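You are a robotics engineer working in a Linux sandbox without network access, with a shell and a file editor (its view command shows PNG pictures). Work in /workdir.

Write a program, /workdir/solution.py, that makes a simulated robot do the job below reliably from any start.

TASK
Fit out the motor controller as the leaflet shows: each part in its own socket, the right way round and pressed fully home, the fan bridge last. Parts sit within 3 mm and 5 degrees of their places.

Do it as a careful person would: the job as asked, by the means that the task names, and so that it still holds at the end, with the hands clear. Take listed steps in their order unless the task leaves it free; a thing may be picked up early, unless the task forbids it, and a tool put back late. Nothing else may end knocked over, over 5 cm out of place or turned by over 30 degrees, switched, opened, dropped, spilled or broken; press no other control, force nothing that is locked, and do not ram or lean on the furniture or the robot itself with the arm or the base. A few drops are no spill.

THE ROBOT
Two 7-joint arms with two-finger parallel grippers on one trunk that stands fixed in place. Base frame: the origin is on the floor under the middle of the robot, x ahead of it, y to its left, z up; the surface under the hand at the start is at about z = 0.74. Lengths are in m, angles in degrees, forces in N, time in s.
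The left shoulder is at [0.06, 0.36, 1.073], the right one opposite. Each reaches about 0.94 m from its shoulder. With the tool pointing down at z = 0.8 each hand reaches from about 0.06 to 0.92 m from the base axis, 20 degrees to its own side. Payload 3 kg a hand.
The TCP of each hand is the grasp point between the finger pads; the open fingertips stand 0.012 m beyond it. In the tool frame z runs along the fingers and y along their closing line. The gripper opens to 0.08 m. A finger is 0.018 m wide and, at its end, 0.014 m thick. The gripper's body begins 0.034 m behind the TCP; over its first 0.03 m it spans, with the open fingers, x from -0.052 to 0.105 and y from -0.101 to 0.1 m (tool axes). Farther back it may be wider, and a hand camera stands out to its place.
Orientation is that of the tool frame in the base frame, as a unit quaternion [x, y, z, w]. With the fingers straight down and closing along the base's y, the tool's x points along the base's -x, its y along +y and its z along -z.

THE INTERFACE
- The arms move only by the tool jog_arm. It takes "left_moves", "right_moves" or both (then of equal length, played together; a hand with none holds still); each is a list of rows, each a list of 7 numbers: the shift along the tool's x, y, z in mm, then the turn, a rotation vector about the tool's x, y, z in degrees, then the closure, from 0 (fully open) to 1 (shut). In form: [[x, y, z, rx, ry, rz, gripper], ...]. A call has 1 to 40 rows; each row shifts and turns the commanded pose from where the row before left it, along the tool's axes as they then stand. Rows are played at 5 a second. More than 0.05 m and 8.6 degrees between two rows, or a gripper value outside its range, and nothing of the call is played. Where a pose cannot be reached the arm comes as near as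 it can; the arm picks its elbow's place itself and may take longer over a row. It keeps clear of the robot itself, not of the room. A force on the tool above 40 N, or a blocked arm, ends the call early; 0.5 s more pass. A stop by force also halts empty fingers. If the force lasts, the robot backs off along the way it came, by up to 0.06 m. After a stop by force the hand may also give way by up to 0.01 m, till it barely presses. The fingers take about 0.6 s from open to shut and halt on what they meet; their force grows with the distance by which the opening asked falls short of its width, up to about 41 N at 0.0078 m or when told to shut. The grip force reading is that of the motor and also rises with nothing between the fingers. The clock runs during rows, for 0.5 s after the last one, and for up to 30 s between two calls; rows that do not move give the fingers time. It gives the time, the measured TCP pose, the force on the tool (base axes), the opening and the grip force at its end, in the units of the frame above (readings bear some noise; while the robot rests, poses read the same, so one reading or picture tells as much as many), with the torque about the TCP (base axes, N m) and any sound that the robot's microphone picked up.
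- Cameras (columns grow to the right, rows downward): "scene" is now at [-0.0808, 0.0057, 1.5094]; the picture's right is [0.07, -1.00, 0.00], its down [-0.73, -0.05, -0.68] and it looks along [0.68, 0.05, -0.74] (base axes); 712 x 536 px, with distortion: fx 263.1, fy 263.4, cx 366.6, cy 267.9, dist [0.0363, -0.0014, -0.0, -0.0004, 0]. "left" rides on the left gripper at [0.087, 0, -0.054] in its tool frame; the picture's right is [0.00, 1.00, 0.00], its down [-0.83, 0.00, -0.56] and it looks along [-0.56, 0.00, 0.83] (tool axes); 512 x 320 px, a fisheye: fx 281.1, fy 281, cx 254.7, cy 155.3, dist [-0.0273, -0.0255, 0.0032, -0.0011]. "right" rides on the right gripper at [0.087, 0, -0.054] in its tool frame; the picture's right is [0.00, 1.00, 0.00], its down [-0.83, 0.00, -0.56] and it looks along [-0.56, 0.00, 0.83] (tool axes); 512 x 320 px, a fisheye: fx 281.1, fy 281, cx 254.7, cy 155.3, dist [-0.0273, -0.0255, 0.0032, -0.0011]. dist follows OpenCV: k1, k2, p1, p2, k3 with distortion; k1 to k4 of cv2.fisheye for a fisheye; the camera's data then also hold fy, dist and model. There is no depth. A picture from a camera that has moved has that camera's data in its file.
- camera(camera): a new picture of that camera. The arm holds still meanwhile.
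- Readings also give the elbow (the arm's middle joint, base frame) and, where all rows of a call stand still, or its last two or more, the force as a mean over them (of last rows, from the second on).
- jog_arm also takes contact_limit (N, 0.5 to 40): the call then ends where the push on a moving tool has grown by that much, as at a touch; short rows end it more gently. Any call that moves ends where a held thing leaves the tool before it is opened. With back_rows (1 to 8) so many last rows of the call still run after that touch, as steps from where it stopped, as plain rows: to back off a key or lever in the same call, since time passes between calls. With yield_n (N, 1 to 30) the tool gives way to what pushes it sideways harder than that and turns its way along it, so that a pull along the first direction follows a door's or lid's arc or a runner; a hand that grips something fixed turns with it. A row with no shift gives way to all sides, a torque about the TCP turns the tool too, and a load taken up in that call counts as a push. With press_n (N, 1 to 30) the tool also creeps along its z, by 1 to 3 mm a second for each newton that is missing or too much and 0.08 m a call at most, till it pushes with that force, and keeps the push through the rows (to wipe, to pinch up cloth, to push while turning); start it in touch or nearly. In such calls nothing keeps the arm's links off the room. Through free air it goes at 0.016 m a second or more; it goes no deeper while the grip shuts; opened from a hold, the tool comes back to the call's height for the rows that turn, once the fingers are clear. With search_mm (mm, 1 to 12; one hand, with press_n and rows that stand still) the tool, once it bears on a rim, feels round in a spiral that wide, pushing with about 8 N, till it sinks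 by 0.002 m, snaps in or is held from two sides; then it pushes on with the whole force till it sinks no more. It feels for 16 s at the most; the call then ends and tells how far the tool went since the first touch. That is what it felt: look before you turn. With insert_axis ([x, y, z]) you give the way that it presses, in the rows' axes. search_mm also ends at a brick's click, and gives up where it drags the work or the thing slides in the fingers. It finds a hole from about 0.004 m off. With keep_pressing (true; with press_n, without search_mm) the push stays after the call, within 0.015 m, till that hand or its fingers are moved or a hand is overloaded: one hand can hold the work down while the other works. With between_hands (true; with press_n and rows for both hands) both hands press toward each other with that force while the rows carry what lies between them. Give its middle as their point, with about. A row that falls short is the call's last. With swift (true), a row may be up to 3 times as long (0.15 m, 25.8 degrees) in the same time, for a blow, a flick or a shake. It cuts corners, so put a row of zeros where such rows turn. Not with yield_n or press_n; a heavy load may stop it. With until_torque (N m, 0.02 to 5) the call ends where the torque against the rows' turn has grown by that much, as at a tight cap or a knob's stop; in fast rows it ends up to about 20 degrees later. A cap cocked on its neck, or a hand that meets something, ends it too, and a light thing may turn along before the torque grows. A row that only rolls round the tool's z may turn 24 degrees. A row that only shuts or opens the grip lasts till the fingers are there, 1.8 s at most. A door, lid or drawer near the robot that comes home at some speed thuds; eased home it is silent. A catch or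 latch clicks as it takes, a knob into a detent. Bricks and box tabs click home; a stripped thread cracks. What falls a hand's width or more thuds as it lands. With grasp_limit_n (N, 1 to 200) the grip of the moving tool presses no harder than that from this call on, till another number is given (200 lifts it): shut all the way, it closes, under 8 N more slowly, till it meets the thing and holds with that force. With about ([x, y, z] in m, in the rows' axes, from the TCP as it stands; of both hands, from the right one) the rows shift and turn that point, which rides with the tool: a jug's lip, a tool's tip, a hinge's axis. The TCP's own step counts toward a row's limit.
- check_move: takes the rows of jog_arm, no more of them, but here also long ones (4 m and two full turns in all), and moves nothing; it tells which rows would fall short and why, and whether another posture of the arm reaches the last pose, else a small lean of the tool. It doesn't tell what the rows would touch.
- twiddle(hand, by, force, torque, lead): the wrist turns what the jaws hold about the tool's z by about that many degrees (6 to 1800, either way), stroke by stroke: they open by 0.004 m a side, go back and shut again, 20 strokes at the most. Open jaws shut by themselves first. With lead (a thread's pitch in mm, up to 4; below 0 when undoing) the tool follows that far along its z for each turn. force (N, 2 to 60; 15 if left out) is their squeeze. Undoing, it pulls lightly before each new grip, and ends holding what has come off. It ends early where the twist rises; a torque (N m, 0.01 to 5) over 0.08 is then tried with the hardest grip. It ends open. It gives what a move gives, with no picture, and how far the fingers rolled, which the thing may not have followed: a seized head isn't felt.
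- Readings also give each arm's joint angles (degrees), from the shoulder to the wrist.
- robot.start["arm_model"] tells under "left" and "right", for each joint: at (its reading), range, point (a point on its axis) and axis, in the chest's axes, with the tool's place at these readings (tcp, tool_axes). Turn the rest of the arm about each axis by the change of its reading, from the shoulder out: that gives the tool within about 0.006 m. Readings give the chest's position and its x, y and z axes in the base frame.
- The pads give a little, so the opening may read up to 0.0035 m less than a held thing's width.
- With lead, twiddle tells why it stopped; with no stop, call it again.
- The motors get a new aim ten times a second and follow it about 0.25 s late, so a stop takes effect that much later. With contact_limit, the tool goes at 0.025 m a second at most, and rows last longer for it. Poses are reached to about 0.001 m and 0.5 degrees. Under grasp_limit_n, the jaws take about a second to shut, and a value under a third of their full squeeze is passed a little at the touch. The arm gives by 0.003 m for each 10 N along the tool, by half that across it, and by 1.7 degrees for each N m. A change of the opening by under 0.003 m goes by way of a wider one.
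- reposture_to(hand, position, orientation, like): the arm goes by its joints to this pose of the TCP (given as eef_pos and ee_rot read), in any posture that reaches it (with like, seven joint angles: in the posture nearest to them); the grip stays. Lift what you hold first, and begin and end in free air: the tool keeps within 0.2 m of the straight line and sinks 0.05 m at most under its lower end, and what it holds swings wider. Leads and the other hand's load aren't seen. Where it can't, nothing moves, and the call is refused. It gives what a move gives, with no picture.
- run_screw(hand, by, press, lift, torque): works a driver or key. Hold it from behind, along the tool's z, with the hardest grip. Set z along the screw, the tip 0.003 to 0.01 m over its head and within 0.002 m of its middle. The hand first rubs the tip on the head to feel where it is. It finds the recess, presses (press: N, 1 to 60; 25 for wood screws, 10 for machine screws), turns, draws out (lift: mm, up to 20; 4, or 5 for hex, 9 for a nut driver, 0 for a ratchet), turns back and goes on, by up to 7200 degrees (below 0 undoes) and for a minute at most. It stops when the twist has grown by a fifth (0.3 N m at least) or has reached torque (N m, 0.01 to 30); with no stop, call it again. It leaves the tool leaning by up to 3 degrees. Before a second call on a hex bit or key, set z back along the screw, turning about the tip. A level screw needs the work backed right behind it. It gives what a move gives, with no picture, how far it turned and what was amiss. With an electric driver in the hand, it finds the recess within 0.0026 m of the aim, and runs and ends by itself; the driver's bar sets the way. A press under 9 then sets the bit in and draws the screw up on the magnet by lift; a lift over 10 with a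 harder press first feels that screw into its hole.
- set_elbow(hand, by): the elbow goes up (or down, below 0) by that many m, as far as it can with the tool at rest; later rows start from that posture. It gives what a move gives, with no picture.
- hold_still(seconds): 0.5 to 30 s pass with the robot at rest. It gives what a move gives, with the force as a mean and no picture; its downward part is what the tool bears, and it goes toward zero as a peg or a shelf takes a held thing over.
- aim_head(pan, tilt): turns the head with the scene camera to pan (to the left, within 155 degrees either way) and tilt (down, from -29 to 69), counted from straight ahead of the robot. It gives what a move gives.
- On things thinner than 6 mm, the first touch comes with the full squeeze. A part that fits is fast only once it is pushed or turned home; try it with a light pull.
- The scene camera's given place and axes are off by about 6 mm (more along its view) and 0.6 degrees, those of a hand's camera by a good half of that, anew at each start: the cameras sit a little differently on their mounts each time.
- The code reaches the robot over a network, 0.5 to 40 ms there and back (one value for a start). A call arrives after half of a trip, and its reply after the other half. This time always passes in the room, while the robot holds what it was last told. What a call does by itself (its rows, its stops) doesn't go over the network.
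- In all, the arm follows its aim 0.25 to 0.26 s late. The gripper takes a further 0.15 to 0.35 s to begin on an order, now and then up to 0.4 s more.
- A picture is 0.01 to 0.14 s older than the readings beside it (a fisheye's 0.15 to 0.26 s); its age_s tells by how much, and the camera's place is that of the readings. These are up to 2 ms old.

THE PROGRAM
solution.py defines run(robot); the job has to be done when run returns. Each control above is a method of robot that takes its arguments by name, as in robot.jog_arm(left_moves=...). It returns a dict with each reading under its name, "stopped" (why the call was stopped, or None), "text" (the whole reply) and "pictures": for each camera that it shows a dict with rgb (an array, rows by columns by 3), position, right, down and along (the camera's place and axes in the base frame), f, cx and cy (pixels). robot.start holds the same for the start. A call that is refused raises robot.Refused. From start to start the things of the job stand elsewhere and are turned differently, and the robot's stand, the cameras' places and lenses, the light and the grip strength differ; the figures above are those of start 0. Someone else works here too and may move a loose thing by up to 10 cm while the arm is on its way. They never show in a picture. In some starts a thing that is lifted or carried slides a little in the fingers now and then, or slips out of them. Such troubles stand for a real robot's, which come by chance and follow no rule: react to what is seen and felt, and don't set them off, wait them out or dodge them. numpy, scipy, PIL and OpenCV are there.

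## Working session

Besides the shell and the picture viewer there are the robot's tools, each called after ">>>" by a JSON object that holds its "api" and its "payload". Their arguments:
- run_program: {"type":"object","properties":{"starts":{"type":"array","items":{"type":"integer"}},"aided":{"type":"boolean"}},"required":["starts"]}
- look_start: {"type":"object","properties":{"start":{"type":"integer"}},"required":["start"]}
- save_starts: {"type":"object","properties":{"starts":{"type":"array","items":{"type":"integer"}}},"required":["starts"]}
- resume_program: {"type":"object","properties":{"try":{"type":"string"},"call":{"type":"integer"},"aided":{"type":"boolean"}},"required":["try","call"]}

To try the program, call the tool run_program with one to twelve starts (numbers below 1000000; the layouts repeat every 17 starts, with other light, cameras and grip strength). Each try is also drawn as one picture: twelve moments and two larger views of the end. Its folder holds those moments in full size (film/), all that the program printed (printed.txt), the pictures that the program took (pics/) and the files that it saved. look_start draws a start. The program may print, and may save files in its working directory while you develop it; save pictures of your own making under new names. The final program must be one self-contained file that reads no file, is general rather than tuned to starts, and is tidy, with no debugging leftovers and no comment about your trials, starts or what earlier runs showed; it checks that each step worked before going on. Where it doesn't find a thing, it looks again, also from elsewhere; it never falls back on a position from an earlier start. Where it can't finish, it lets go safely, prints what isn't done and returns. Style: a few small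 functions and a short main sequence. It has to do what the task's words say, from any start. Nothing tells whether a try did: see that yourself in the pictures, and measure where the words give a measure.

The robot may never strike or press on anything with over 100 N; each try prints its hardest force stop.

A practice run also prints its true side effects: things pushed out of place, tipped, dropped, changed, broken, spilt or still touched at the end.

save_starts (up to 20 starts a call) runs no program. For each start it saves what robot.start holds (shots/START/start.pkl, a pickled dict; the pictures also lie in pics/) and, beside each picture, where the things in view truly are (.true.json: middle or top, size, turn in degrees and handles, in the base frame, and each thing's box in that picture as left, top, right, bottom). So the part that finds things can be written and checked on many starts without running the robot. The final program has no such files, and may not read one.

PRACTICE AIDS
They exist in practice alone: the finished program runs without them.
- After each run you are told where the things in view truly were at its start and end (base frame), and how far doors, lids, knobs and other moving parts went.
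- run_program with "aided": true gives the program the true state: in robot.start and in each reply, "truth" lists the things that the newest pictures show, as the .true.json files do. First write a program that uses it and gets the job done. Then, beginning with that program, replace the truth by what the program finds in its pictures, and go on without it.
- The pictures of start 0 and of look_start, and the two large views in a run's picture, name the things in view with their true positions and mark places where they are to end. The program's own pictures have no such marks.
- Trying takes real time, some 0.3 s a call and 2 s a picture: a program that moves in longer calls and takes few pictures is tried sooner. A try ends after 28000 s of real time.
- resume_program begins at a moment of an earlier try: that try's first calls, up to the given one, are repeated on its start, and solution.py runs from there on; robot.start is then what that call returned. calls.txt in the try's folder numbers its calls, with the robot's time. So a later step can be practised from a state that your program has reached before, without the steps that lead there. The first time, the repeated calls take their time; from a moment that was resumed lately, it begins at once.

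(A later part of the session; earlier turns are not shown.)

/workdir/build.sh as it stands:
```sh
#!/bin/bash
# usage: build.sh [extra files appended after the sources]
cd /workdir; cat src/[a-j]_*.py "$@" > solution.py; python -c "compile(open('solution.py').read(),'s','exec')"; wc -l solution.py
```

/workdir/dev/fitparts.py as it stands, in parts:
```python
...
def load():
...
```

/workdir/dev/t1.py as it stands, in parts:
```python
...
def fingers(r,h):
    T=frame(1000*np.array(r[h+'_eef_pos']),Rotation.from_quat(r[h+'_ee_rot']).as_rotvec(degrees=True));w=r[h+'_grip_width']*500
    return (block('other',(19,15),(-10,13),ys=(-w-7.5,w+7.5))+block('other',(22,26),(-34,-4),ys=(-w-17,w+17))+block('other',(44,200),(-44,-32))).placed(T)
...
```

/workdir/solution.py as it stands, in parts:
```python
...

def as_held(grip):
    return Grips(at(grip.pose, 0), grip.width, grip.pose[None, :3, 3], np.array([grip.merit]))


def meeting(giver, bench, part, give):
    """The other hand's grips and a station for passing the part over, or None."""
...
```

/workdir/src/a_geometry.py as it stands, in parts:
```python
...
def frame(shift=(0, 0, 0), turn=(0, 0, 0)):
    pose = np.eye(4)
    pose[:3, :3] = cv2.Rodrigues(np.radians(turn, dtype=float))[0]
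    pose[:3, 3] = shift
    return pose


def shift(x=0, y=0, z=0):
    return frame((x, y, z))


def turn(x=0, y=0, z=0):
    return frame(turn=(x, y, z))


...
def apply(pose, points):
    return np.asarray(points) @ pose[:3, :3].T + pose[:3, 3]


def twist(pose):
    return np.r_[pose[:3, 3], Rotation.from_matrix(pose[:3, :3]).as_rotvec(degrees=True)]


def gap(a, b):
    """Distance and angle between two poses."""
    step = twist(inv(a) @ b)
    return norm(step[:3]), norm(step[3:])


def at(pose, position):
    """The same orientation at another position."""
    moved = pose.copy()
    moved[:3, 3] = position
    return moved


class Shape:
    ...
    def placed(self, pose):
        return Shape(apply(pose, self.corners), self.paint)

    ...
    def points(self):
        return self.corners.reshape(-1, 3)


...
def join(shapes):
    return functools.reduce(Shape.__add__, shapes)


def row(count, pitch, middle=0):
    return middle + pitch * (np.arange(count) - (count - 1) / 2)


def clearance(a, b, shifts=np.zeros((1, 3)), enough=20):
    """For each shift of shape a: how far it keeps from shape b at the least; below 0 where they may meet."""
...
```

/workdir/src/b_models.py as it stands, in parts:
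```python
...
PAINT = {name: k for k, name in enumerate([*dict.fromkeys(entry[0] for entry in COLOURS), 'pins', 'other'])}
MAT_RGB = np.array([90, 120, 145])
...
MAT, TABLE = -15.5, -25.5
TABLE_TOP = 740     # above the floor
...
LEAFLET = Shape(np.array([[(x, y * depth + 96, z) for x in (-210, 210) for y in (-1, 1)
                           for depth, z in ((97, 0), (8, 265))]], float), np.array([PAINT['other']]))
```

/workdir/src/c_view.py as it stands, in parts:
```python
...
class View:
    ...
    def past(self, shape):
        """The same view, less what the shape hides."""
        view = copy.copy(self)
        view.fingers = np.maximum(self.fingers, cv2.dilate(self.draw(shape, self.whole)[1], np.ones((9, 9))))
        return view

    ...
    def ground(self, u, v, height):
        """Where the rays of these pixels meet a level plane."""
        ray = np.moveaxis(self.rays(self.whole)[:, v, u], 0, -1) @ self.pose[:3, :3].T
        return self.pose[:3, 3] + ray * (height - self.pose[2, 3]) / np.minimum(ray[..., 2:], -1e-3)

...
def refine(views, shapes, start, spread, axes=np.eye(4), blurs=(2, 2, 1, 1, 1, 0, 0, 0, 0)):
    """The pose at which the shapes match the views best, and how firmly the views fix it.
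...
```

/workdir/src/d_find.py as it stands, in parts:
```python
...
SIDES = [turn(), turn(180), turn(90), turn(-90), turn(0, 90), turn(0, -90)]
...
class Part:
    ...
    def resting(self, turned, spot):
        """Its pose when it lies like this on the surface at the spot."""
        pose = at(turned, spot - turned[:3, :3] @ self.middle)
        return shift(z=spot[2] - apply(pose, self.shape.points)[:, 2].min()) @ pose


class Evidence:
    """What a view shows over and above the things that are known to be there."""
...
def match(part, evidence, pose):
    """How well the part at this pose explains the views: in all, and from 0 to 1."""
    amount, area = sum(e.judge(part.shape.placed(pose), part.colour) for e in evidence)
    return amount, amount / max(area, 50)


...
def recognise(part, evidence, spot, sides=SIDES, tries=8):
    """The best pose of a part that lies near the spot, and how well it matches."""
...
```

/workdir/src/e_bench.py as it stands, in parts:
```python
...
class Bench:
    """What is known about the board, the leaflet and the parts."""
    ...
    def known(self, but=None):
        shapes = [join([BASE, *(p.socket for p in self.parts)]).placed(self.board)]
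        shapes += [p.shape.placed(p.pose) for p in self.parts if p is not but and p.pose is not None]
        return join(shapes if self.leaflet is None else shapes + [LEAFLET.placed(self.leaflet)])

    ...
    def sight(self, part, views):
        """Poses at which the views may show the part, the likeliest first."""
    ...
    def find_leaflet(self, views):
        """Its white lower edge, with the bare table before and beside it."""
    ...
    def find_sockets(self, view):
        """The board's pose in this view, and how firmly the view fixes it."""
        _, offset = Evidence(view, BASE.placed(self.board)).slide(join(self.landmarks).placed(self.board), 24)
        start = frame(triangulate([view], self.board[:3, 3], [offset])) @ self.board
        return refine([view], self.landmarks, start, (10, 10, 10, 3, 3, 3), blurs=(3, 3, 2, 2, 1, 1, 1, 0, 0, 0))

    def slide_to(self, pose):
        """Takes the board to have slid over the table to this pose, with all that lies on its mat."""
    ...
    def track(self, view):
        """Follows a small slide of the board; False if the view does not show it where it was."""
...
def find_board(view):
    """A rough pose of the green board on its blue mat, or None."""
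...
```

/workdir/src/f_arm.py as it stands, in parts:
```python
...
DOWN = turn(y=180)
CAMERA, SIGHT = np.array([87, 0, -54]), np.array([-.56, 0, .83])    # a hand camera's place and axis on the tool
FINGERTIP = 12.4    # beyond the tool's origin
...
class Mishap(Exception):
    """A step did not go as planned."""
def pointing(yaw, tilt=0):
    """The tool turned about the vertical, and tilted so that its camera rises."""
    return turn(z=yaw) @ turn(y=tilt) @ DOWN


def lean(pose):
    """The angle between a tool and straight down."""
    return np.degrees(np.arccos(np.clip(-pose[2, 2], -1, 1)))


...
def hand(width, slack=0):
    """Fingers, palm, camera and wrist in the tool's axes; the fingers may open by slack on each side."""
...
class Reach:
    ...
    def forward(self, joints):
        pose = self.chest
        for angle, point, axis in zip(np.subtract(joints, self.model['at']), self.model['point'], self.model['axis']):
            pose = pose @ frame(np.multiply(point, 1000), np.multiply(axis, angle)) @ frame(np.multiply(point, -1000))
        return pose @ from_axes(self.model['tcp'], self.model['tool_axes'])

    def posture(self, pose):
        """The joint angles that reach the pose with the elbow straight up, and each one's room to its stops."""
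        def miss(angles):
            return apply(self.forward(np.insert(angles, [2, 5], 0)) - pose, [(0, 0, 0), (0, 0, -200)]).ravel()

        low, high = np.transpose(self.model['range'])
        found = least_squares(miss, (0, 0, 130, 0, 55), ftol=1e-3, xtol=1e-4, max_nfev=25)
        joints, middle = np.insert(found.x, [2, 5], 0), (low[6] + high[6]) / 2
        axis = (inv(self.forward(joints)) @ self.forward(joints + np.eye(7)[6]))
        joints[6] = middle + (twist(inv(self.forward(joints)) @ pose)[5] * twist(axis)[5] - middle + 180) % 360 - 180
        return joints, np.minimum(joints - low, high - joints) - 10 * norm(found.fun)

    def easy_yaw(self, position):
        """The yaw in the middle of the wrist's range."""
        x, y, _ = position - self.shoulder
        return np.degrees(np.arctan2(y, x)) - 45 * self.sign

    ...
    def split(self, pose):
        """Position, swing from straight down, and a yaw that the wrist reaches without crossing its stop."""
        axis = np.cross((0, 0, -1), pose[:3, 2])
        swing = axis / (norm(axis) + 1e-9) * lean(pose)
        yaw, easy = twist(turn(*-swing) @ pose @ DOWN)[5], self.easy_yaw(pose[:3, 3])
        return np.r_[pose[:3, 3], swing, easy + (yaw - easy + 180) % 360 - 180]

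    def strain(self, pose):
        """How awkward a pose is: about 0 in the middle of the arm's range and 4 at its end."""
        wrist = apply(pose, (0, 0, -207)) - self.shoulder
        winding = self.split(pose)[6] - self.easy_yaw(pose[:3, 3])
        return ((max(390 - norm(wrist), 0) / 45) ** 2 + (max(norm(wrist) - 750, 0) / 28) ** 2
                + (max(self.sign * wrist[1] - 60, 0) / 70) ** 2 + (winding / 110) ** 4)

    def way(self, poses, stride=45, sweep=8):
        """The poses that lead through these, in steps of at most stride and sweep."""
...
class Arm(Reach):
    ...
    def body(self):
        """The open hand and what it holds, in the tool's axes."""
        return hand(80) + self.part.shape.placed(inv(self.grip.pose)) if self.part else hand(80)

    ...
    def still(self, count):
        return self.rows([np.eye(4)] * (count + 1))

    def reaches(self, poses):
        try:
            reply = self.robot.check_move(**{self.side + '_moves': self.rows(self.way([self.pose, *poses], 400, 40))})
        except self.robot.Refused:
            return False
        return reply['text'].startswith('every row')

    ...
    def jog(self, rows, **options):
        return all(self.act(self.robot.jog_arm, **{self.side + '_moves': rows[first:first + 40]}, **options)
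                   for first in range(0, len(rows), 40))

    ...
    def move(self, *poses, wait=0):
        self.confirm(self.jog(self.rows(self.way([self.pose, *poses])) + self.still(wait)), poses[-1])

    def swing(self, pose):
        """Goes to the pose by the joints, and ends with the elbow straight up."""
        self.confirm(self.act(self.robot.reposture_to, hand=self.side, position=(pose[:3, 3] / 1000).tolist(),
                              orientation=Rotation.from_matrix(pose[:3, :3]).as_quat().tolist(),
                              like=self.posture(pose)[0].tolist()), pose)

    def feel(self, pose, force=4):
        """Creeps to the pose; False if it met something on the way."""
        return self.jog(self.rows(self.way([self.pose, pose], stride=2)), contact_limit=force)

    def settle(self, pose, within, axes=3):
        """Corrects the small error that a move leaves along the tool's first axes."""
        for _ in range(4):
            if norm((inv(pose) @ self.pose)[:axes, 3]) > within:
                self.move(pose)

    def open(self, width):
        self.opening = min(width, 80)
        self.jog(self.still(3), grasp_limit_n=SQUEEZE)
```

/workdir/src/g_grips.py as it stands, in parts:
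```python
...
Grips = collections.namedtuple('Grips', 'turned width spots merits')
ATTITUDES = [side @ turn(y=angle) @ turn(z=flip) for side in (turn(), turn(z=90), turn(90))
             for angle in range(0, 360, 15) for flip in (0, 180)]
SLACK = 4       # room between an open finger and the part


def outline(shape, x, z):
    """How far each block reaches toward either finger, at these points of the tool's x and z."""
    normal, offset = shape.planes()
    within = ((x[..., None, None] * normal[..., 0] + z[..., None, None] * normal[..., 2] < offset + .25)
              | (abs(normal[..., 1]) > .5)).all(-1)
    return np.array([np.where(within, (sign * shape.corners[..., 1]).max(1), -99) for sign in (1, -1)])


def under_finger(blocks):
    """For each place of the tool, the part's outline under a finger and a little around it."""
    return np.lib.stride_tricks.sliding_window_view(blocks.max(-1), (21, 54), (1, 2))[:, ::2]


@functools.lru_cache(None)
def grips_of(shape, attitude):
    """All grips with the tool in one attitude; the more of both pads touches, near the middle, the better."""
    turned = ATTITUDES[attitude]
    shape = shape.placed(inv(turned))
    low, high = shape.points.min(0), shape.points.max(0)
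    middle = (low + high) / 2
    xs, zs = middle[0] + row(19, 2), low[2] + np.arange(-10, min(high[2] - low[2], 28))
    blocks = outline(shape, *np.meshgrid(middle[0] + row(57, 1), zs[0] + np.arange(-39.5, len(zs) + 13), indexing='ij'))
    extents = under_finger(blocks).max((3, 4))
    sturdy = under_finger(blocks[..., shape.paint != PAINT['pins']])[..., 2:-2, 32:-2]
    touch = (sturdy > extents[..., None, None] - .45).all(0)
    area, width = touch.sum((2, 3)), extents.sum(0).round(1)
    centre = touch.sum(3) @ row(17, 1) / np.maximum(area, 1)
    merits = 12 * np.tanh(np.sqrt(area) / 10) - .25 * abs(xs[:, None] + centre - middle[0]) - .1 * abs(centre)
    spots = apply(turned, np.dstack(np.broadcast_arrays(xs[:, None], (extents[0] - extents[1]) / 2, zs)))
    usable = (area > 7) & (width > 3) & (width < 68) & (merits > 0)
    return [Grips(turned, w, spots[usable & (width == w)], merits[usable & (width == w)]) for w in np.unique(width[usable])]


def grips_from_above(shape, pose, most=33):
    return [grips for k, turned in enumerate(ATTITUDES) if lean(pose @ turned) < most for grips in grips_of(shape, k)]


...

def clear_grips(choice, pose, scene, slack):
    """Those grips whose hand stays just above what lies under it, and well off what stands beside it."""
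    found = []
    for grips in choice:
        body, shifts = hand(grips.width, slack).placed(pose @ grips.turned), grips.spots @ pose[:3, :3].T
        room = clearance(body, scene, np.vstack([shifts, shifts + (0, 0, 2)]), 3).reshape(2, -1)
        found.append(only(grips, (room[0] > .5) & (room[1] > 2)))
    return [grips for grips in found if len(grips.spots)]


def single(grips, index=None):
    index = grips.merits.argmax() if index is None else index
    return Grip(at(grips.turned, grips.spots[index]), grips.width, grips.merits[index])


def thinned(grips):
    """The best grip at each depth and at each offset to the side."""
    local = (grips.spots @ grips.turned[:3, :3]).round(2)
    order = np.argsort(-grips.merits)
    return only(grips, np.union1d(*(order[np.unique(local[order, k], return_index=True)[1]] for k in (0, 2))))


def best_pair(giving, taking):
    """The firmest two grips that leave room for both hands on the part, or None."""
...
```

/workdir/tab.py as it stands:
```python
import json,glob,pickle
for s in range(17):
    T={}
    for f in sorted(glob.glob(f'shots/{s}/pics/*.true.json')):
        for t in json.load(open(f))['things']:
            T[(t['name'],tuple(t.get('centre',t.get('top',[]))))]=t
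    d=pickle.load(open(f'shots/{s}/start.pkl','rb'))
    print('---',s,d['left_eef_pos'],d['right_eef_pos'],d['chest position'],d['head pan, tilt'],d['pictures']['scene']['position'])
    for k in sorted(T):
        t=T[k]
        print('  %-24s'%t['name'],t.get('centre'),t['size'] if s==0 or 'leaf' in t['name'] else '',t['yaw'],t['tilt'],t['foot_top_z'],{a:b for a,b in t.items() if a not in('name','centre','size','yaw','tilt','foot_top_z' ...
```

```bash
cd /workdir && python - <<'E'
def sub(path, old, new):
    s=open(path).read(); assert s.count(old)==1,(path,old,s.count(old)); open(path,'w').write(s.replace(old,new))
sub('src/f_arm.py','''        axis = (inv(self.forward(joints)) @ self.forward(joints + np.eye(7)[6]))
        joints[6] = middle + (twist(inv(self.forward(joints)) @ pose)[5] * twist(axis)[5] - middle + 180) % 360 - 180
''','''        joints[6] = wrapped(-self.sign * twist(inv(self.forward(joints)) @ pose)[5], middle)
''')
sub('src/f_arm.py','''        yaw, easy = twist(turn(*-swing) @ pose @ DOWN)[5], self.easy_yaw(pose[:3, 3])
        return np.r_[pose[:3, 3], swing, easy + (yaw - easy + 180) % 360 - 180]
''','''        return np.r_[pose[:3, 3], swing, wrapped(twist(turn(*-swing) @ pose @ DOWN)[5], self.easy_yaw(pose[:3, 3]))]
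''')
sub('src/a_geometry.py','''def at(pose, position):''','''def wrapped(angle, middle):
    return middle + (angle - middle + 180) % 360 - 180


def at(pose, position):''')
s=open('src/g_grips.py').read()
a=s.index("@functools.lru_cache(None)"); b=s.index("def grips_from_above")
s=s[:a]+'''@functools.lru_cache(None)
def grips_of(shape, attitude):
    """All grips with the tool in one attitude; the more of both pads touches, near the middle, the better."""
    turned = ATTITUDES[attitude]
    shape = shape.placed(inv(turned))
    low, high = shape.points.min(0), shape.points.max(0)
    middle, skew = (low + high) / 2, 1 + 2 * int((high[1] - low[1]) / 12)
    xs, zs = middle[0] + row(19, 2), low[2] + np.arange(-10, min(high[2] - low[2], 28))
    blocks = outline(shape, *np.meshgrid(middle[0] + row(57, 1), zs[0] + np.arange(-39.5, len(zs) + 13), indexing='ij'))
    extents, sturdy = under_finger(blocks.max(-1)).max((3, 4)), blocks[..., shape.paint != PAINT['pins']].max(-1)
    touched, opposed = (under_finger(faces)[..., 2:-2, 32:-2] > extents[..., None, None] - .45
                        for faces in (sturdy, maximum_filter(sturdy, (1, skew, skew))))
    touch = (touched & opposed[::-1]) * PAD
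    area, width = touch.sum((3, 4)).min(0), extents.sum(0).round(1)
    centre = touch.sum((0, 4)) @ row(17, 1) / np.maximum(touch.sum((0, 3, 4)), 1)
    merits = 12 * np.tanh(np.sqrt(area) / 10) - .25 * abs(xs[:, None] + centre - middle[0]) - .1 * abs(centre)
    spots = apply(turned, np.dstack(np.broadcast_arrays(xs[:, None], (extents[0] - extents[1]) / 2, zs)))
    widths = np.where((area > 3) & (width > 3) & (width < 68) & (merits > 0), width, 0)
    return [Grips(turned, w, spots[widths == w], merits[widths == w]) for w in np.unique(widths) if w]


'''+s[b:]
s=s.replace('''def under_finger(blocks):''','''def under_finger(faces):''').replace("sliding_window_view(blocks.max(-1), (21, 54)","sliding_window_view(faces, (21, 54)")
s=s.replace('''SLACK = 4       # room between an open finger and the part
''','''SLACK = 4       # room between an open finger and the part
# What each square millimetre of a pad is worth: less toward its sides and its tip.
PAD = np.outer(np.clip((9.5 - abs(row(17, 1))) / 3, 0, 1), np.clip(np.arange(20, 0, -1) / 5, 0, 1))
''')
s=s.replace('''def clear_grips(choice, pose, scene, slack):
    """Those grips whose hand stays just above what lies under it, and well off what stands beside it."""
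''','''def clear_grips(choice, pose, scene, slack, above):
    """Those grips whose hand stays this much above what lies under it, and well off what stands beside it."""
''').replace("(room[0] > .5) & (room[1] > 2)","(room[0] > above) & (room[1] > 2)")
open('src/g_grips.py','w').write(s)
E
cat > src/h_look.py <<'E'


# ---------------------------------------------------------------- getting about and looking

def route(arm, bench, start, target):
    """Up, across and down to the target, round the leaflet if need be."""
    if norm((target - start)[:2, 3]) < 10 and gap(start, target)[1] < 10:
        return [target]
    hang = max(pose[2, 3] - arm.body.placed(pose).points[:, 2].min() for pose in arm.way([start, target], 400))
    floor = bench.board[2, 3] + 55 + max(hang, 35)
    for back in (0, 90, 180):
        poses = [at(pose, (pose[0, 3] - pull, pose[1, 3], max(pose[2, 3], floor)))
                 for pose, pull in ((start, 0), (start, back), (target, back), (target, 0))]
        if bench.leaflet is None or clearance(
                join(arm.body.placed(pose) for pose in arm.way(poses)), LEAFLET.placed(bench.leaflet))[0] > 6:
            return [*poses, target]
    return [at(pose, (*pose[:2, 3], arm.rest[2, 3])) for pose in (start, target)] + [target]


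def travel(arm, bench, target, wait=0):
    arm.move(*route(arm, bench, arm.pose, target), wait=wait)


def can_visit(arm, bench, *targets):
    stops = itertools.pairwise([arm.pose, *targets])
    return arm.reaches([pose for start, end in stops for pose in route(arm, bench, start, end)])


def straighten(arm, bench):
    """Leaves a steep posture by the joints: a full hand where it is, an empty one for its rest."""
    if lean(arm.pose) > 30 and arm.pose[2, 3] > bench.board[2, 3] + 130:
        arm.swing(arm.upright(arm.pose[:3, 3]) if arm.part else arm.rest)


def park(arm, bench):
    if gap(arm.pose, arm.rest)[0] > 30:
        travel(arm, bench, arm.rest)
        if arm.wound:
            arm.swing(arm.rest)


def cheapest(options):
    """What follows the cost in each option, the cheapest first."""
    return [rest[0] if len(rest) == 1 else rest for _, *rest in sorted(options, key=lambda option: option[0])]


def look(arm, bench, point, distance, yaw, tilt):
    """A view of the point from about this distance and direction, as far as the arm and the room allow."""
    options, scene = [], bench.known(but=arm.part)
    for farther, turned, tilted in itertools.product((0, 40, 90), range(-150, 181, 30), range(-30, 31, 15)):
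        tool = pointing(yaw + turned, tilt + tilted)
        tool = at(tool, point - tool[:3, :3] @ (CAMERA + (distance + farther) * SIGHT))
        options.append((arm.strain(tool) + farther / 30 + (turned / 40) ** 2 + (tilted / 15) ** 2, tool))
    free = (tool for tool in cheapest(options) if clearance(arm.body.placed(tool), scene)[0] > 12)
    with contextlib.suppress(Mishap):
        park(arm.other, bench)
        if not arm.part:
            arm.opening = 80
            if arm.wound:
                park(arm, bench)
        reachable = (tool for tool in itertools.islice(free, 12) if can_visit(arm, bench, tool))
        travel(arm, bench, next(reachable, arm.pose), wait=3)
    return arm.view()


def find_bench(arms):
    for arm in arms:
        arm.move(at(arm.pose, (*arm.pose[:2, 3], arm.rest[2, 3])), arm.rest)
    for x, y in ((500, 0), (400, 0), (650, 0), (500, 250), (500, -150)):
        arms[0].move(at(pointing(0, 15), (x, y, 1130)), wait=3)
        board = find_board(arms[0].view())
        if board is not None:
            return Bench(board)
    raise Mishap('the controller board was not found')


def find_board_again(arm, bench):
    rough = find_board(look(arm, bench, bench.board[:3, 3], 380, 0, 15))
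    if rough is not None and gap(rough, bench.board)[0] > 15:
        bench.slide_to(rough)
    bench.slide_to(bench.find_sockets(look(arm, bench, bench.board[:3, 3], 240, 0, 25))[0])


def balance(arm, bench, view):
    """Takes the camera's colour cast and brightness from the mat."""
    paint, _ = view.paint(bench.known(), view.whole)
    correction = MAT_RGB / np.median(view.rgb[(paint == PAINT['mat']) & (view.fingers == 0)], 0)
    view.rgb *= np.float32(correction)
    arm.gain = arm.gain * correction


def adjust(arms, bench, sightings):
    """Makes the board's pose, the cameras' mounts and the arms' offsets agree with all sightings of the board."""
    rough = bench.board
    spread = np.array([[4, 4, 5, .5, .5, .5]] * 2 + [[.5, .5, .5, 1e-3, 1e-3, 1e-3], [20, 20, 2, .03, .03, 3]])

    def errors(unknown):
        arms[0].mount, arms[1].mount, bias, board = (frame(u[:3], u[3:]) for u in unknown.reshape(4, 6) * spread)
        arms[0].bias, arms[1].bias, bench.board = bias, inv(bias), rough @ board
        return np.concatenate([unknown] + [weight @ twist(inv(arm.bias @ camera @ arm.mount @ seen) @ bench.board)
                                           for arm, camera, seen, weight in sightings])

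    errors(least_squares(errors, least_squares(errors, np.zeros(24)).x, loss='cauchy', f_scale=3).x)


def calibrate(arms, bench):
    """Finds the board and how the cameras sit on the hands, from views of the sockets from all sides."""
    sightings = []
    for arm, (x, distance, yaw, tilt) in itertools.product(arms, [
            (0, 240, 0, 25), (-50, 160, 50, -10), (50, 170, -30, 40), (50, 160, -100, -10), (-50, 170, -170, 30)]):
        view = look(arm, bench, apply(bench.board, (x, 0, 0)), distance, yaw * arm.sign, tilt)
        if x == 0:
            balance(arm, bench, view)
        seen, firm = bench.find_sockets(view)
        doubt = inv(firm + 1e-6 * np.eye(6)) + np.diag(np.square([.1, .1, .15, .2, .2, .06]))
        camera = inv(arm.bias) @ view.pose @ inv(arm.mount)
        sightings.append((arm, camera, inv(view.pose) @ seen, inv(np.linalg.cholesky(doubt))))
        adjust(arms, bench, sightings)


def survey(arms, bench, yaw=0):
    """Views that cover the table."""
    spots = [(x, -150, 28) for x in (70, 230, 390)] + [(x, 50, 15) for x in (390, 230, 70)]
    return [look(arm, bench, apply(bench.board, (-x * arm.sign, y, MAT)), 250, yaw * arm.sign, tilt)
            for arm in sorted(arms, key=lambda arm: -gap(arm.pose, arm.rest)[0]) for x, y, tilt in spots]


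def take_stock(arms, bench):
    """Finds the leaflet and the loose parts; the plainer ones last, when the others are accounted for."""
    views, loose = survey(arms, bench), [part for part in bench.parts if not part.fitted]
    bench.find_leaflet(views)
    for part in loose:
        part.pose = None
    for part in sorted(loose, key=lambda part: (part.colour in (PAINT['grey'], PAINT['black']), -part.radius)):
        part.pose = next(iter(bench.sight(part, views)), None)


def nearest(arms, point):
    return min(arms, key=lambda arm: arm.strain(arm.upright(point)) + norm(point - arm.pose[:3, 3]) / 1000)


def two_views(arms, bench, point, distance, tilt):
    arm = nearest(arms, point)
    yaws = sorted(arm.easy_yaw(point) + np.array([-55, 55]), key=lambda yaw: abs(yaw - arm.split(arm.pose)[6]))
    return [look(arm, bench, point + (0, 0, 10), distance, yaw, tilt) for yaw in yaws]


def leads(arms, bench, part):
    """Where the part may be: where it was last seen, then around there, then anywhere on the table."""
    if part.pose is not None:
        yield part.pose
        yield from bench.sight(part, two_views(arms, bench, bench.ground(part.centre(part.pose)), 260, 25))
    for yaw in (0, -50):
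        yield from bench.sight(part, survey(arms, bench, yaw))


def locate(arms, bench, part):
    """Finds out from close by exactly how the part lies; False if it is nowhere to be seen."""
    for lead in leads(arms, bench, part):
        spot = bench.ground(part.centre(lead))
        views = two_views(arms, bench, spot, 125 + .6 * part.radius, 5)
        pose, quality = recognise(part, [Evidence(view, bench.known(but=part)) for view in views], spot)
        if quality > .33:
            part.pose = pose
            return True
    part.pose = None
    return False
E
cat > src/i_handle.py <<'E'


# ---------------------------------------------------------------- planning how to take a part

RELEASE = 2.5   # by how much each finger lets go at a socket
DETOUR = 14     # the cost of putting a part down and taking it up anew


def effort(arm, tool):
    return arm.strain(tool) + .6 * (lean(tool) / 15) ** 2


def fitting(bench, part, choice):
    """Those of the grips in which the part can be put into its socket."""
    home = bench.home(part)
    upright = [grips for grips in choice if lean(home @ grips.turned) < 36]
    return clear_grips(upright, home, bench.known(but=part), RELEASE, 1)


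def takings(bench, part):
    return [thinned(grips) for grips in fitting(bench, part, grips_from_above(part.shape, bench.home(part), 20))]


def taking_cost(taker, bench, part, give, take):
    onward = effort(taker, bench.home(part) @ take.pose)
    return (min(onward, 6 + lean(take.pose) / 5) if part.stands else onward) - 3 / (1 / give.merit + 1 / take.merit)


def plans(arms, bench, part):
    """Ways to lift the part: straight to its socket, to the other hand, or only to a handier spot."""
    lifting = clear_grips(grips_from_above(part.shape, part.pose), part.pose, bench.known(but=part), SLACK, .5)
    direct = [single(grips) for grips in fitting(bench, part, lifting)]
    pairs = [] if part.pose[2, 2] > .8 else itertools.product(map(thinned, lifting), takings(bench, part))
    pairs = [pair for pair in itertools.starmap(best_pair, pairs) if pair]
    for arm in arms:
        onward = [(effort(arm, bench.home(part) @ grip.pose) - grip.merit, grip, 'fit') for grip in direct]
        onward += [(taking_cost(arm.other, bench, part, give, take), give, 'turn') for give, take in pairs]
        onward += [(DETOUR - grip.merit, grip, 'move') for grip in map(single, lifting)]
        for cost, grip, purpose in onward:
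            cost += 1.5 * sum(a is arm and gap(other.pose, grip.pose)[1] < 10 for a, other in part.tried)
            cost += effort(arm, part.pose @ grip.pose) + norm(arm.pose[:3, 3] - part.pose[:3, 3]) / 400
            yield cost, arm, grip, purpose


def choose(arms, bench, part):
    """The best plan that an arm can reach."""
    checked = collections.defaultdict(list)
    for arm, grip, purpose in cheapest(plans(arms, bench, part)):
        alike = checked[arm, purpose]
        if len(alike) < 10 and all(gap(other.pose, grip.pose)[1] > 1 for other in alike):
            alike.append(grip)
            park(arm.other, bench)
            stops = [part.pose, bench.home(part)] if purpose == 'fit' else [part.pose]
            if can_visit(arm, bench, *(stop @ grip.pose for stop in stops)):
                return arm, grip, purpose
    raise Mishap('no hand can get at it')


def stations(bench, part, grips):
    """Poses of the part above the mat at which both arms can hold it in these grips, each with its cost."""
    apart = sum(arm.sign * grip.pose[:3, 2] for arm, grip in grips.items())
    facing = frame(turn=Rotation.align_vectors([(0, -1, 0)], [apart])[0].as_rotvec(degrees=True))
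    for roll, ahead in itertools.product(range(0, 360, 15), (0, 60, 120)):
        pose = turn(y=roll) @ facing
        pose = at(pose, bench.board[:3, 3] * (1, 0, 1) + (ahead - 130, 0, 170) - pose[:3, :3] @ part.middle)
        leans = np.array([lean(pose @ grip.pose) for grip in grips.values()])
        if leans.max() < 100:
            room = np.array([arm.posture(pose @ grip.pose)[1] for arm, grip in grips.items()])
            if room.min() > 8:
                yield ahead / 60 + ((leans / 45) ** 2).sum() + ((np.maximum(35 - room, 0) / 12) ** 2).sum(), pose


def meeting(giver, bench):
    """The other hand's grip, those like it, and a station for passing the part over."""
    taker, part, options = giver.other, giver.part, []
    pairs = [(best_pair(as_held(giver.grip), grips), grips) for grips in takings(bench, part)]
    pairs = [(taking_cost(taker, bench, part, *pair), pair[1], grips) for pair, grips in pairs if pair]
    for cost, take, grips in sorted(pairs, key=lambda entry: entry[0])[:3]:
        places = stations(bench, part, {giver: giver.grip, taker: take})
        options += [(cost + more, take, grips, station) for more, station in places]
    if not options:
        raise Mishap('the other hand cannot take it over')
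    return cheapest(options)[0]


def free_spots(arm, bench):
    """Tool poses that stand the held part on a free spot of the mat, the handiest first."""
    part, grip, options = arm.part, arm.grip, []
    side, scene = min(SIDES, key=lambda side: lean(side @ grip.pose)), bench.known(but=part)
    for x, y, yaw in itertools.product(range(-240, 241, 30), (-115, -140, -165), range(-180, 180, 45)):
        pose = part.resting(bench.board @ turn(z=yaw) @ side, apply(bench.board, (x, y, MAT)))
        options.append((arm.strain(pose @ grip.pose) + (x / 100) ** 2 + abs(yaw) / 90, pose))
    around = np.array([(x, y, 2) for x in (-22, 0, 22) for y in (-22, 0, 22)])
    return (pose @ grip.pose for pose in cheapest(options) if clearance(part.shape.placed(pose), scene, around).min() > 1
            and clearance(hand(grip.width, SLACK + 3).placed(shift(z=3) @ pose @ grip.pose), scene)[0] > 1.5)


# ---------------------------------------------------------------- handling a part

def before(part, grip, more=0):
    """The tool's pose on the part when drawn back till the fingertips are clear of it."""
    return grip.pose @ shift(z=apply(inv(grip.pose), part.shape.points)[:, 2].min() - FINGERTIP - 6 - more)


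def let_go(arm, slack=SLACK):
    """Opens the fingers a little and draws back along them."""
    arm.part = None
    arm.open(arm.width + 2 * slack)
    arm.move(arm.pose @ shift(z=-45))


def close_on(arm, part, grip):
    """Slides the fingers over the part and shuts them; gives the grip as it then is."""
    target = part.pose @ grip.pose
    arm.settle(part.pose @ before(part, grip), 1.2, axes=2)
    if arm.feel(target):
        arm.settle(target, .8)
    x, y, z, _, pitch, _ = twist(inv(target) @ arm.pose)
    if norm((x, y, z)) > 2.5:
        raise Mishap('a finger met something')
    arm.open(0)
    if abs(arm.width + .4 - grip.width) > 1.6:
        let_go(arm)
        raise Mishap('the fingers missed it')
    return grip._replace(pose=grip.pose @ frame((x, 0, z), (0, pitch, 0)))


def pick(arm, bench, part, grip):
    part.tried.append((arm, grip))
    arm.opening = grip.width + 2 * SLACK
    travel(arm, bench, part.pose @ before(part, grip))
    arm.grip, arm.part = close_on(arm, part, grip), part


def seen_in_hand(arm, views):
    return refine(views, [arm.part.shape], arm.part.pose, (2, .2, 2, .5, 8, .5), axes=arm.pose)[0]


def inspect(arm):
    """Measures with both cameras how the part sits between the fingers."""
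    views = [arm.view(), arm.other.view()]
    arm.part.pose = seen_in_hand(arm, views)
    arm.grip = arm.grip._replace(pose=inv(arm.part.pose) @ arm.pose)


def slippage(arm, view):
    """How far the part has moved in the fingers, across the line of sight."""
    expected, seen = (apply(pose, arm.part.shape.points) for pose in (arm.part.pose, seen_in_hand(arm, [view])))
    pixels = norm(view.pixels(seen) - view.pixels(expected), axis=1).mean()
    return pixels * norm(expected.mean(0) - view.pose[:3, 3]) / view.lens[0]


def hand_over(giver, bench):
    """Passes the part to the other hand, which takes it by its top."""
    taker, part = giver.other, giver.part
    take, grips, station = meeting(giver, bench)
    travel(giver, bench, giver.upright(part.centre(station)))
    giver.swing(station @ giver.grip.pose)
    taker.swing(station @ before(part, take, 110))
    taker.opening = 60
    taker.move(part.pose @ before(part, take, 20), wait=3)
    inspect(giver)
    pair = best_pair(as_held(giver.grip), grips)
    if not pair:
        raise Mishap('there is no room on it for the other hand')
    taker.opening = take.width + 2 * SLACK
    taker.grip, taker.part = close_on(taker, part, pair[1]), part
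    let_go(giver)
    giver.open(60)
    inspect(taker)
    giver.move(giver.pose @ shift(z=-85))
    giver.swing(giver.rest)
    straighten(taker, bench)
    return taker


def set_down(arm, bench):
    """Stands the part on a free spot of the mat, or failing that right under the hand."""
    with contextlib.suppress(Mishap):
        reachable = (tool for tool in itertools.islice(free_spots(arm, bench), 25) if can_visit(arm, bench, tool))
        travel(arm, bench, shift(z=10) @ next(reachable, arm.pose))
    if arm.part:
        arm.feel(at(arm.pose, (*arm.pose[:2, 3], TABLE_TOP)), 3)
        let_go(arm)


def line_up(arm, bench):
    """Brings the part's pins just over the socket."""
    part = arm.part
    travel(arm, bench, shift(z=35) @ bench.home(part) @ arm.grip.pose, wait=2)
    view = arm.view()
    if slippage(arm, view) > 2:
        raise Mishap('it has slid in the fingers')
    if not bench.track(view.past(part.shape.placed(part.pose))):
        find_board_again(arm, bench)
    home = bench.home(part) @ arm.grip.pose
    travel(arm, bench, shift(z=part.rim + 4) @ home)
    arm.settle(shift(z=part.rim + 2) @ home, .5, axes=2)


def press(arm, bench):
    """Presses the part in; False if it missed the socket and has been lifted off again."""
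    def height():
        return (arm.part.pose - bench.home(arm.part))[2, 3]

    arm.snapped = False
    arm.feel(shift(z=-9 - height()) @ arm.pose, 14)
    if not arm.snapped and -1 < height() < arm.part.rim - 2:
        arm.feel(shift(z=-14 - height()) @ arm.pose, 26)
    if not arm.snapped and height() > 1:
        arm.jog(arm.still(10), press_n=22, search_mm=2.5, insert_axis=(-arm.pose[2, :3]).tolist())
    return arm.snapped or not arm.feel(shift(z=arm.part.rim + 4 - height()) @ arm.pose, 7)


def insert(arm, bench):
    for _ in range(3):
        line_up(arm, bench)
        if press(arm, bench):
            return let_go(arm, RELEASE)
    raise Mishap('it does not go into its socket')


def seated(arm, bench, part):
    """Looks from where the hand is whether the part sits at its place."""
    arm.opening = 80
    arm.move(shift(z=10) @ arm.pose, wait=2)
    view = arm.view()
    bench.track(view.past(part.shape.placed(bench.home(part))))
    pose, _ = refine([view], [part.shape], bench.home(part), (.3, .3, 4, 2, 2, 2))
    distance, angle = gap(pose, bench.home(part))
    return distance < 2 and angle < 4 and match(part, [Evidence(view, bench.known(but=part))], pose)[1] > .2


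def in_socket(bench, part):
    x, y, z, *turned = twist(inv(bench.home(part)) @ part.pose)
    return np.hypot(x, y) < 2 and z < part.rim - 2 and norm(turned) < 10


def tamp(arm, bench, part):
    """Presses on a part that stands in its socket with the shut fingertips; True if it is then all the way down."""
    tool = arm.upright(apply(bench.home(part), (0, 0, part.shape.points[:, 2].max() + FINGERTIP)))
    arm.opening = 0
    travel(arm, bench, shift(z=part.rim + 6) @ tool)
    arm.feel(shift(z=-14) @ tool, 24)
    height = (arm.pose - tool)[2, 3]
    arm.move(shift(z=40) @ tool)
    return height < 1.5
E
cat > src/j_main.py <<'E'


# ---------------------------------------------------------------- the job

def attempt(arms, bench, part):
    """One go at a part that has been located; True if it is then home."""
    if in_socket(bench, part):
        return tamp(nearest(arms, part.pose[:3, 3]), bench, part)
    arm, grip, purpose = choose(arms, bench, part)
    pick(arm, bench, part, grip)
    if purpose == 'turn':
        arm = hand_over(arm, bench)
    if purpose == 'move' or not can_visit(arm, bench, bench.home(part) @ arm.grip.pose):
        set_down(arm, bench)
        return False
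    insert(arm, bench)
    return arm.snapped and seated(arm, bench, part)


def recover(arms, bench):
    """Gets both hands empty and into free air, and makes sure of the board."""
    for arm in sorted(arms, key=lambda arm: arm.part is not None):
        with contextlib.suppress(Mishap):
            if not arm.part and gap(arm.pose, arm.rest)[0] > 30:
                arm.move(arm.pose @ shift(z=-50))
        with contextlib.suppress(Mishap):
            straighten(arm, bench)
            if arm.part:
                set_down(arm, bench)
    find_board_again(nearest(arms, bench.board[:3, 3]), bench)


def fit(arms, bench, part):
    """Brings one part from wherever it lies into its socket, if it can."""
    for count in range(8):
        try:
            if count == 3:
                take_stock(arms, bench)
            if part.fitted or not locate(arms, bench, part):
                return
            if attempt(arms, bench, part):
                part.fitted, part.pose = True, bench.home(part)
                return
        except Mishap as mishap:
            print(f'Trying again with the {part.name}: {mishap}')
            recover(arms, bench)


def run(robot):
    arms = left, right = Arm(robot, 'left'), Arm(robot, 'right')
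    left.other, right.other = right, left
    try:
        bench = find_bench(arms)
    except Mishap as mishap:
        print('Nothing is fitted:', mishap)
        return
    calibrate(arms, bench)
    take_stock(arms, bench)
    *parts, bridge = bench.parts
    for part in 2 * parts:
        fit(arms, bench, part)
    if all(part.fitted for part in parts):
        fit(arms, bench, bridge)
    for arm in arms:
        with contextlib.suppress(Mishap):
            park(arm, bench)
    missing = [part.name for part in bench.parts if not part.fitted]
    print('Not fitted: ' + ', '.join(missing) if missing else 'All parts are fitted.')
E
python - <<'E'
s=open('/workdir/src/g_grips.py').read()
s=s.replace('''def thinned(grips):''','''def as_held(grip):
    return Grips(at(grip.pose, 0), grip.width, grip.pose[None, :3, 3], np.array([grip.merit]))


def thinned(grips):''')
open('/workdir/src/g_grips.py','w').write(s)
E
./build.sh; python tab.py | head -20; python - <<'E'
import json
d=json.load(open('/workdir/shots/1/pics/000_scene.true.json'))
for t in d['things']: print(t)
E
ls shots/1 shots/1/pics; python -c "
import pickle;d=pickle.load(open('/workdir/dev/gt.pkl','rb'));print(type(d),len(d));print(str(d)[:600])"
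```

```text
1367 solution.py
--- 0 [0.5335, 0.266, 1.0157] [0.5002, -0.2384, 1.0108] [0.0, 0.0, 1.073] [4.0, 47.3] [-0.0808  0.0057  1.5094]
  blue terminal plug       [0.568, 0.294, 0.762] [0.02, 0.012, 0.024] -142.0 0 [0.75, 0.774] 
  controller board         [0.67, -0.03, 0.75] [0.72, 0.3, 0.021] -90.0 0 [0.74, 0.761] 
  controller main board    [0.72, -0.03, 0.764] [0.24, 0.148, 0.028] -90.0 0 [0.75, 0.778] 
  fan bridge               [0.662, -0.212, 0.772] [0.126, 0.042, 0.044] -179.0 0 [0.75, 0.794] 
  green terminal plug      [0.838, 0.142, 0.746] [0.02, 0.012, 0.024] -97.0 90 [0.74, 0.752] 
  grey terminal plug       [0.486, -0.062, 0.746] [0.02, 0.012, 0.024] 106.0 90 [0.74, 0.752] 
  orange terminal plug     [0.853, -0.089, 0.752] [0.015, 0.012, 0.024] -66.0 0 [0.74, 0.764] 
  processor module         [0.484, 0.1, 0.747] [0.048, 0.019, 0.014] 105.0 178 [0.739, 0.755] 
  red fuse                 [0.806, 0.214, 0.752] [0.019, 0.005, 0.019] 147.0 87 [0.749, 0.755] 
  relay                    [0.601, -0.142, 0.767] [0.016, 0.023, 0.034] 36.0 0 [0.75, 0.784] 
  relay                    [0.625, -0.329, 0.767] [0.016, 0.023, 0.034] 12.0 0 [0.75, 0.784] 
  stepper driver           [0.575, 0.075, 0.762] [0.016, 0.025, 0.024] 113.0 0 [0.75, 0.774] 
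  stepper driver           [0.587, -0.032, 0.762] [0.016, 0.025, 0.024] -25.0 0 [0.75, 0.774] 
  stepper driver           [0.649, 0.18, 0.762] [0.016, 0.025, 0.024] 136.0 0 [0.75, 0.774] 
  yellow fuse              [0.797, 0.351, 0.742] [0.019, 0.005, 0.019] -91.0 87 [0.739, 0.745] 
--- 1 [0.5564, 0.2371, 1.0643] [0.5442, -0.2307, 1.0283] [0.0, -0.0, 1.0731] [2.1, 55.5] [-0.0891  0.0027  1.4981]
  blue terminal plug       [0.278, 0.008, 0.762]  -59.0 0 [0.75, 0.774] 
  controller board         [0.42, 0.02, 0.75]  -90.0 0 [0.74, 0.761] 
  controller leaflet       [0.741, 0.113, 0.873] [0.42, 0.193, 0.265] -82.0 0 [0.74, 1.005] 
{'name': 'stepper driver', 'centre': [0.27, 0.112, 0.762], 'size': [0.016, 0.025, 0.024], 'yaw': -39.0, 'tilt': 0, 'foot_top_z': [0.75, 0.774], 'box': [327, 306, 337, 316]}
{'name': 'stepper driver', 'centre': [0.338, 0.296, 0.762], 'size': [0.016, 0.025, 0.024], 'yaw': 88.0, 'tilt': 0, 'foot_top_z': [0.75, 0.774], 'box': [267, 284, 275, 292]}
{'name': 'stepper driver', 'centre': [0.455, 0.427, 0.752], 'size': [0.016, 0.025, 0.024], 'yaw': 16.0, 'tilt': 180, 'foot_top_z': [0.74, 0.764], 'box': [234, 252, 243, 260]}
{'name': 'processor module', 'centre': [0.591, 0.251, 0.747], 'size': [0.048, 0.019, 0.014], 'yaw': 92.0, 'tilt': 0, 'foot_top_z': [0.74, 0.754], 'box': [294, 224, 308, 230]}
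{'name': 'green terminal plug', 'centre': [0.294, 0.066, 0.762], 'size': [0.02, 0.012, 0.024], 'yaw': -77.0, 'tilt': 0, 'foot_top_z': [0.75, 0.774], 'box': [345, 299, 353, 307]}
{'name': 'grey terminal plug', 'centre': [0.571, 0.43, 0.752], 'size': [0.02, 0.012, 0.024], 'yaw': -142.0, 'tilt': 180, 'foot_top_z': [0.74, 0.764], 'box': [244, 224, 251, 234]}
{'name': 'blue terminal plug', 'centre': [0.278, 0.008, 0.762], 'size': [0.02, 0.012, 0.024], 'yaw': -59.0, 'tilt': 0, 'foot_top_z': [0.75, 0.774], 'box': [365, 305, 374, 314]}
{'name': 'orange terminal plug', 'centre': [0.5, -0.333, 0.762], 'size': [0.015, 0.012, 0.024], 'yaw': 70.0, 'tilt': 0, 'foot_top_z': [0.75, 0.774], 'box': [476, 246, 483, 253]}
{'name': 'relay', 'centre': [0.348, -0.292, 0.767], 'size': [0.016, 0.023, 0.034], 'yaw': 23.0, 'tilt': 0, 'foot_top_z': [0.75, 0.784], 'box': [469, 284, 481, 295]}
{'name': 'relay', 'centre': [0.552, -0.163, 0.767], 'size': [0.016, 0.023, 0.034], 'yaw': 96.0, 'tilt': 0, 'foot_top_z': [0.75, 0.784], 'box': [421, 228, 427, 240]}
{'name': 'red fuse', 'centre': [0.386, 0.286, 0.752], 'size': [0.019, 0.005, 0.019], 'yaw': -92.0, 'tilt': 87, 'foot_top_z': [0.749, 0.755], 'box': [275, 273, 282, 279]}
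{'name': 'yellow fuse', 'centre': [0.34, -0.075, 0.752], 'size': [0.019, 0.005, 0.019], 'yaw': -138.0, 'tilt': 87, 'foot_top_z': [0.749, 0.755], 'box': [394, 289, 402, 297]}
{'name': 'fan bridge', 'centre': [0.439, -0.213, 0.772], 'size': [0.126, 0.042, 0.044], 'yaw': 92.0, 'tilt': 0, 'foot_top_z': [0.75, 0.794], 'box': [422, 253, 467, 269]}
{'name': 'controller leaflet', 'centre': [0.741, 0.113, 0.873], 'size': [0.42, 0.193, 0.265], 'yaw': -82.0, 'tilt': 0, 'foot_top_z': [0.74, 1.005], 'box': [272, 116, 406, 222]}
{'name': 'controller main board', 'centre': [0.47, 0.02, 0.764], 'size': [0.24, 0.148, 0.028], 'yaw': -90.0, 'tilt': 0, 'foot_top_z': [0.75, 0.778], 'box': [327, 236, 406, 277]}
{'name': 'controller board', 'centre': [0.42, 0.02, 0.75], 'size': [0.72, 0.3, 0.021], 'yaw': -90.0, 'tilt': 0, 'foot_top_z': [0.74, 0.761], 'box': [236, 230, 495, 320]}
shots/1:
pics
start.pkl

shots/1/pics:
000_left.json
000_left.png
000_left.true.json
000_right.json
000_right.png
000_right.true.json
000_scene.json
000_scene.png
000_scene.true.json
<class 'list'> 78
[('runs/007_start1', {'name': 'stepper driver', 'centre': [0.27, 0.112, 0.762], 'size': [0.016, 0.025, 0.024], 'yaw': -39.0, 'tilt': 0, 'foot_top_z': [0.75, 0.774]}, array([[ 7.70548583e-01,  6.37381268e-01,  9.65269492e-06,
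         2.70961462e+02],
       [-6.37381260e-01,  7.70548571e-01,  1.69355480e-04,
         1.12467874e+02],
       [ 1.00506140e-04, -1.36649072e-04,  9.99999986e-01,
         7.50019700e+02],
       [ 0.00000000e+00,  0.00000000e+00,  0.00000000e+00,
         1.00000000e+00]])), ('runs/007_start1', {'name': 'stepper driver', 'centre': [0.338, 0.296, 0.762], 'size': [0.Traceback (most recent call last):
  File "/workdir/tab.py", line 11, in <module>
    print('  %-24s'%t['name'],t.get('centre'),t['size'] if s==0 or 'leaf' in t['name'] else '',t['yaw'],t['tilt'],t['foot_top_z'],{a:b for a,b in t.items() if a not in('name','centre','size','yaw','tilt','foot_top_z','box')} or '')
    ~~~~~^^^^^^^^^^^^^^^^^^^^^^^^^^^^^^^^^^^^^^^^^^^^^^^^^^^^^^^^^^^^^^^^^^^^^^^^^^^^^^^^^^^^^^^^^^^^^^^^^^^^^^^^^^^^^^^^^^^^^^^^^^^^^^^^^^^^^^^^^^^^^^^^^^^^^^^^^^^^^^^^^^^^^^^^^^^^^^^^^^^^^^^^^^^^^^^^^^^^^^^^^^^^^^^^^^^^^^^^^^^^^^
BrokenPipeError: [Errno 32] Broken pipe
```

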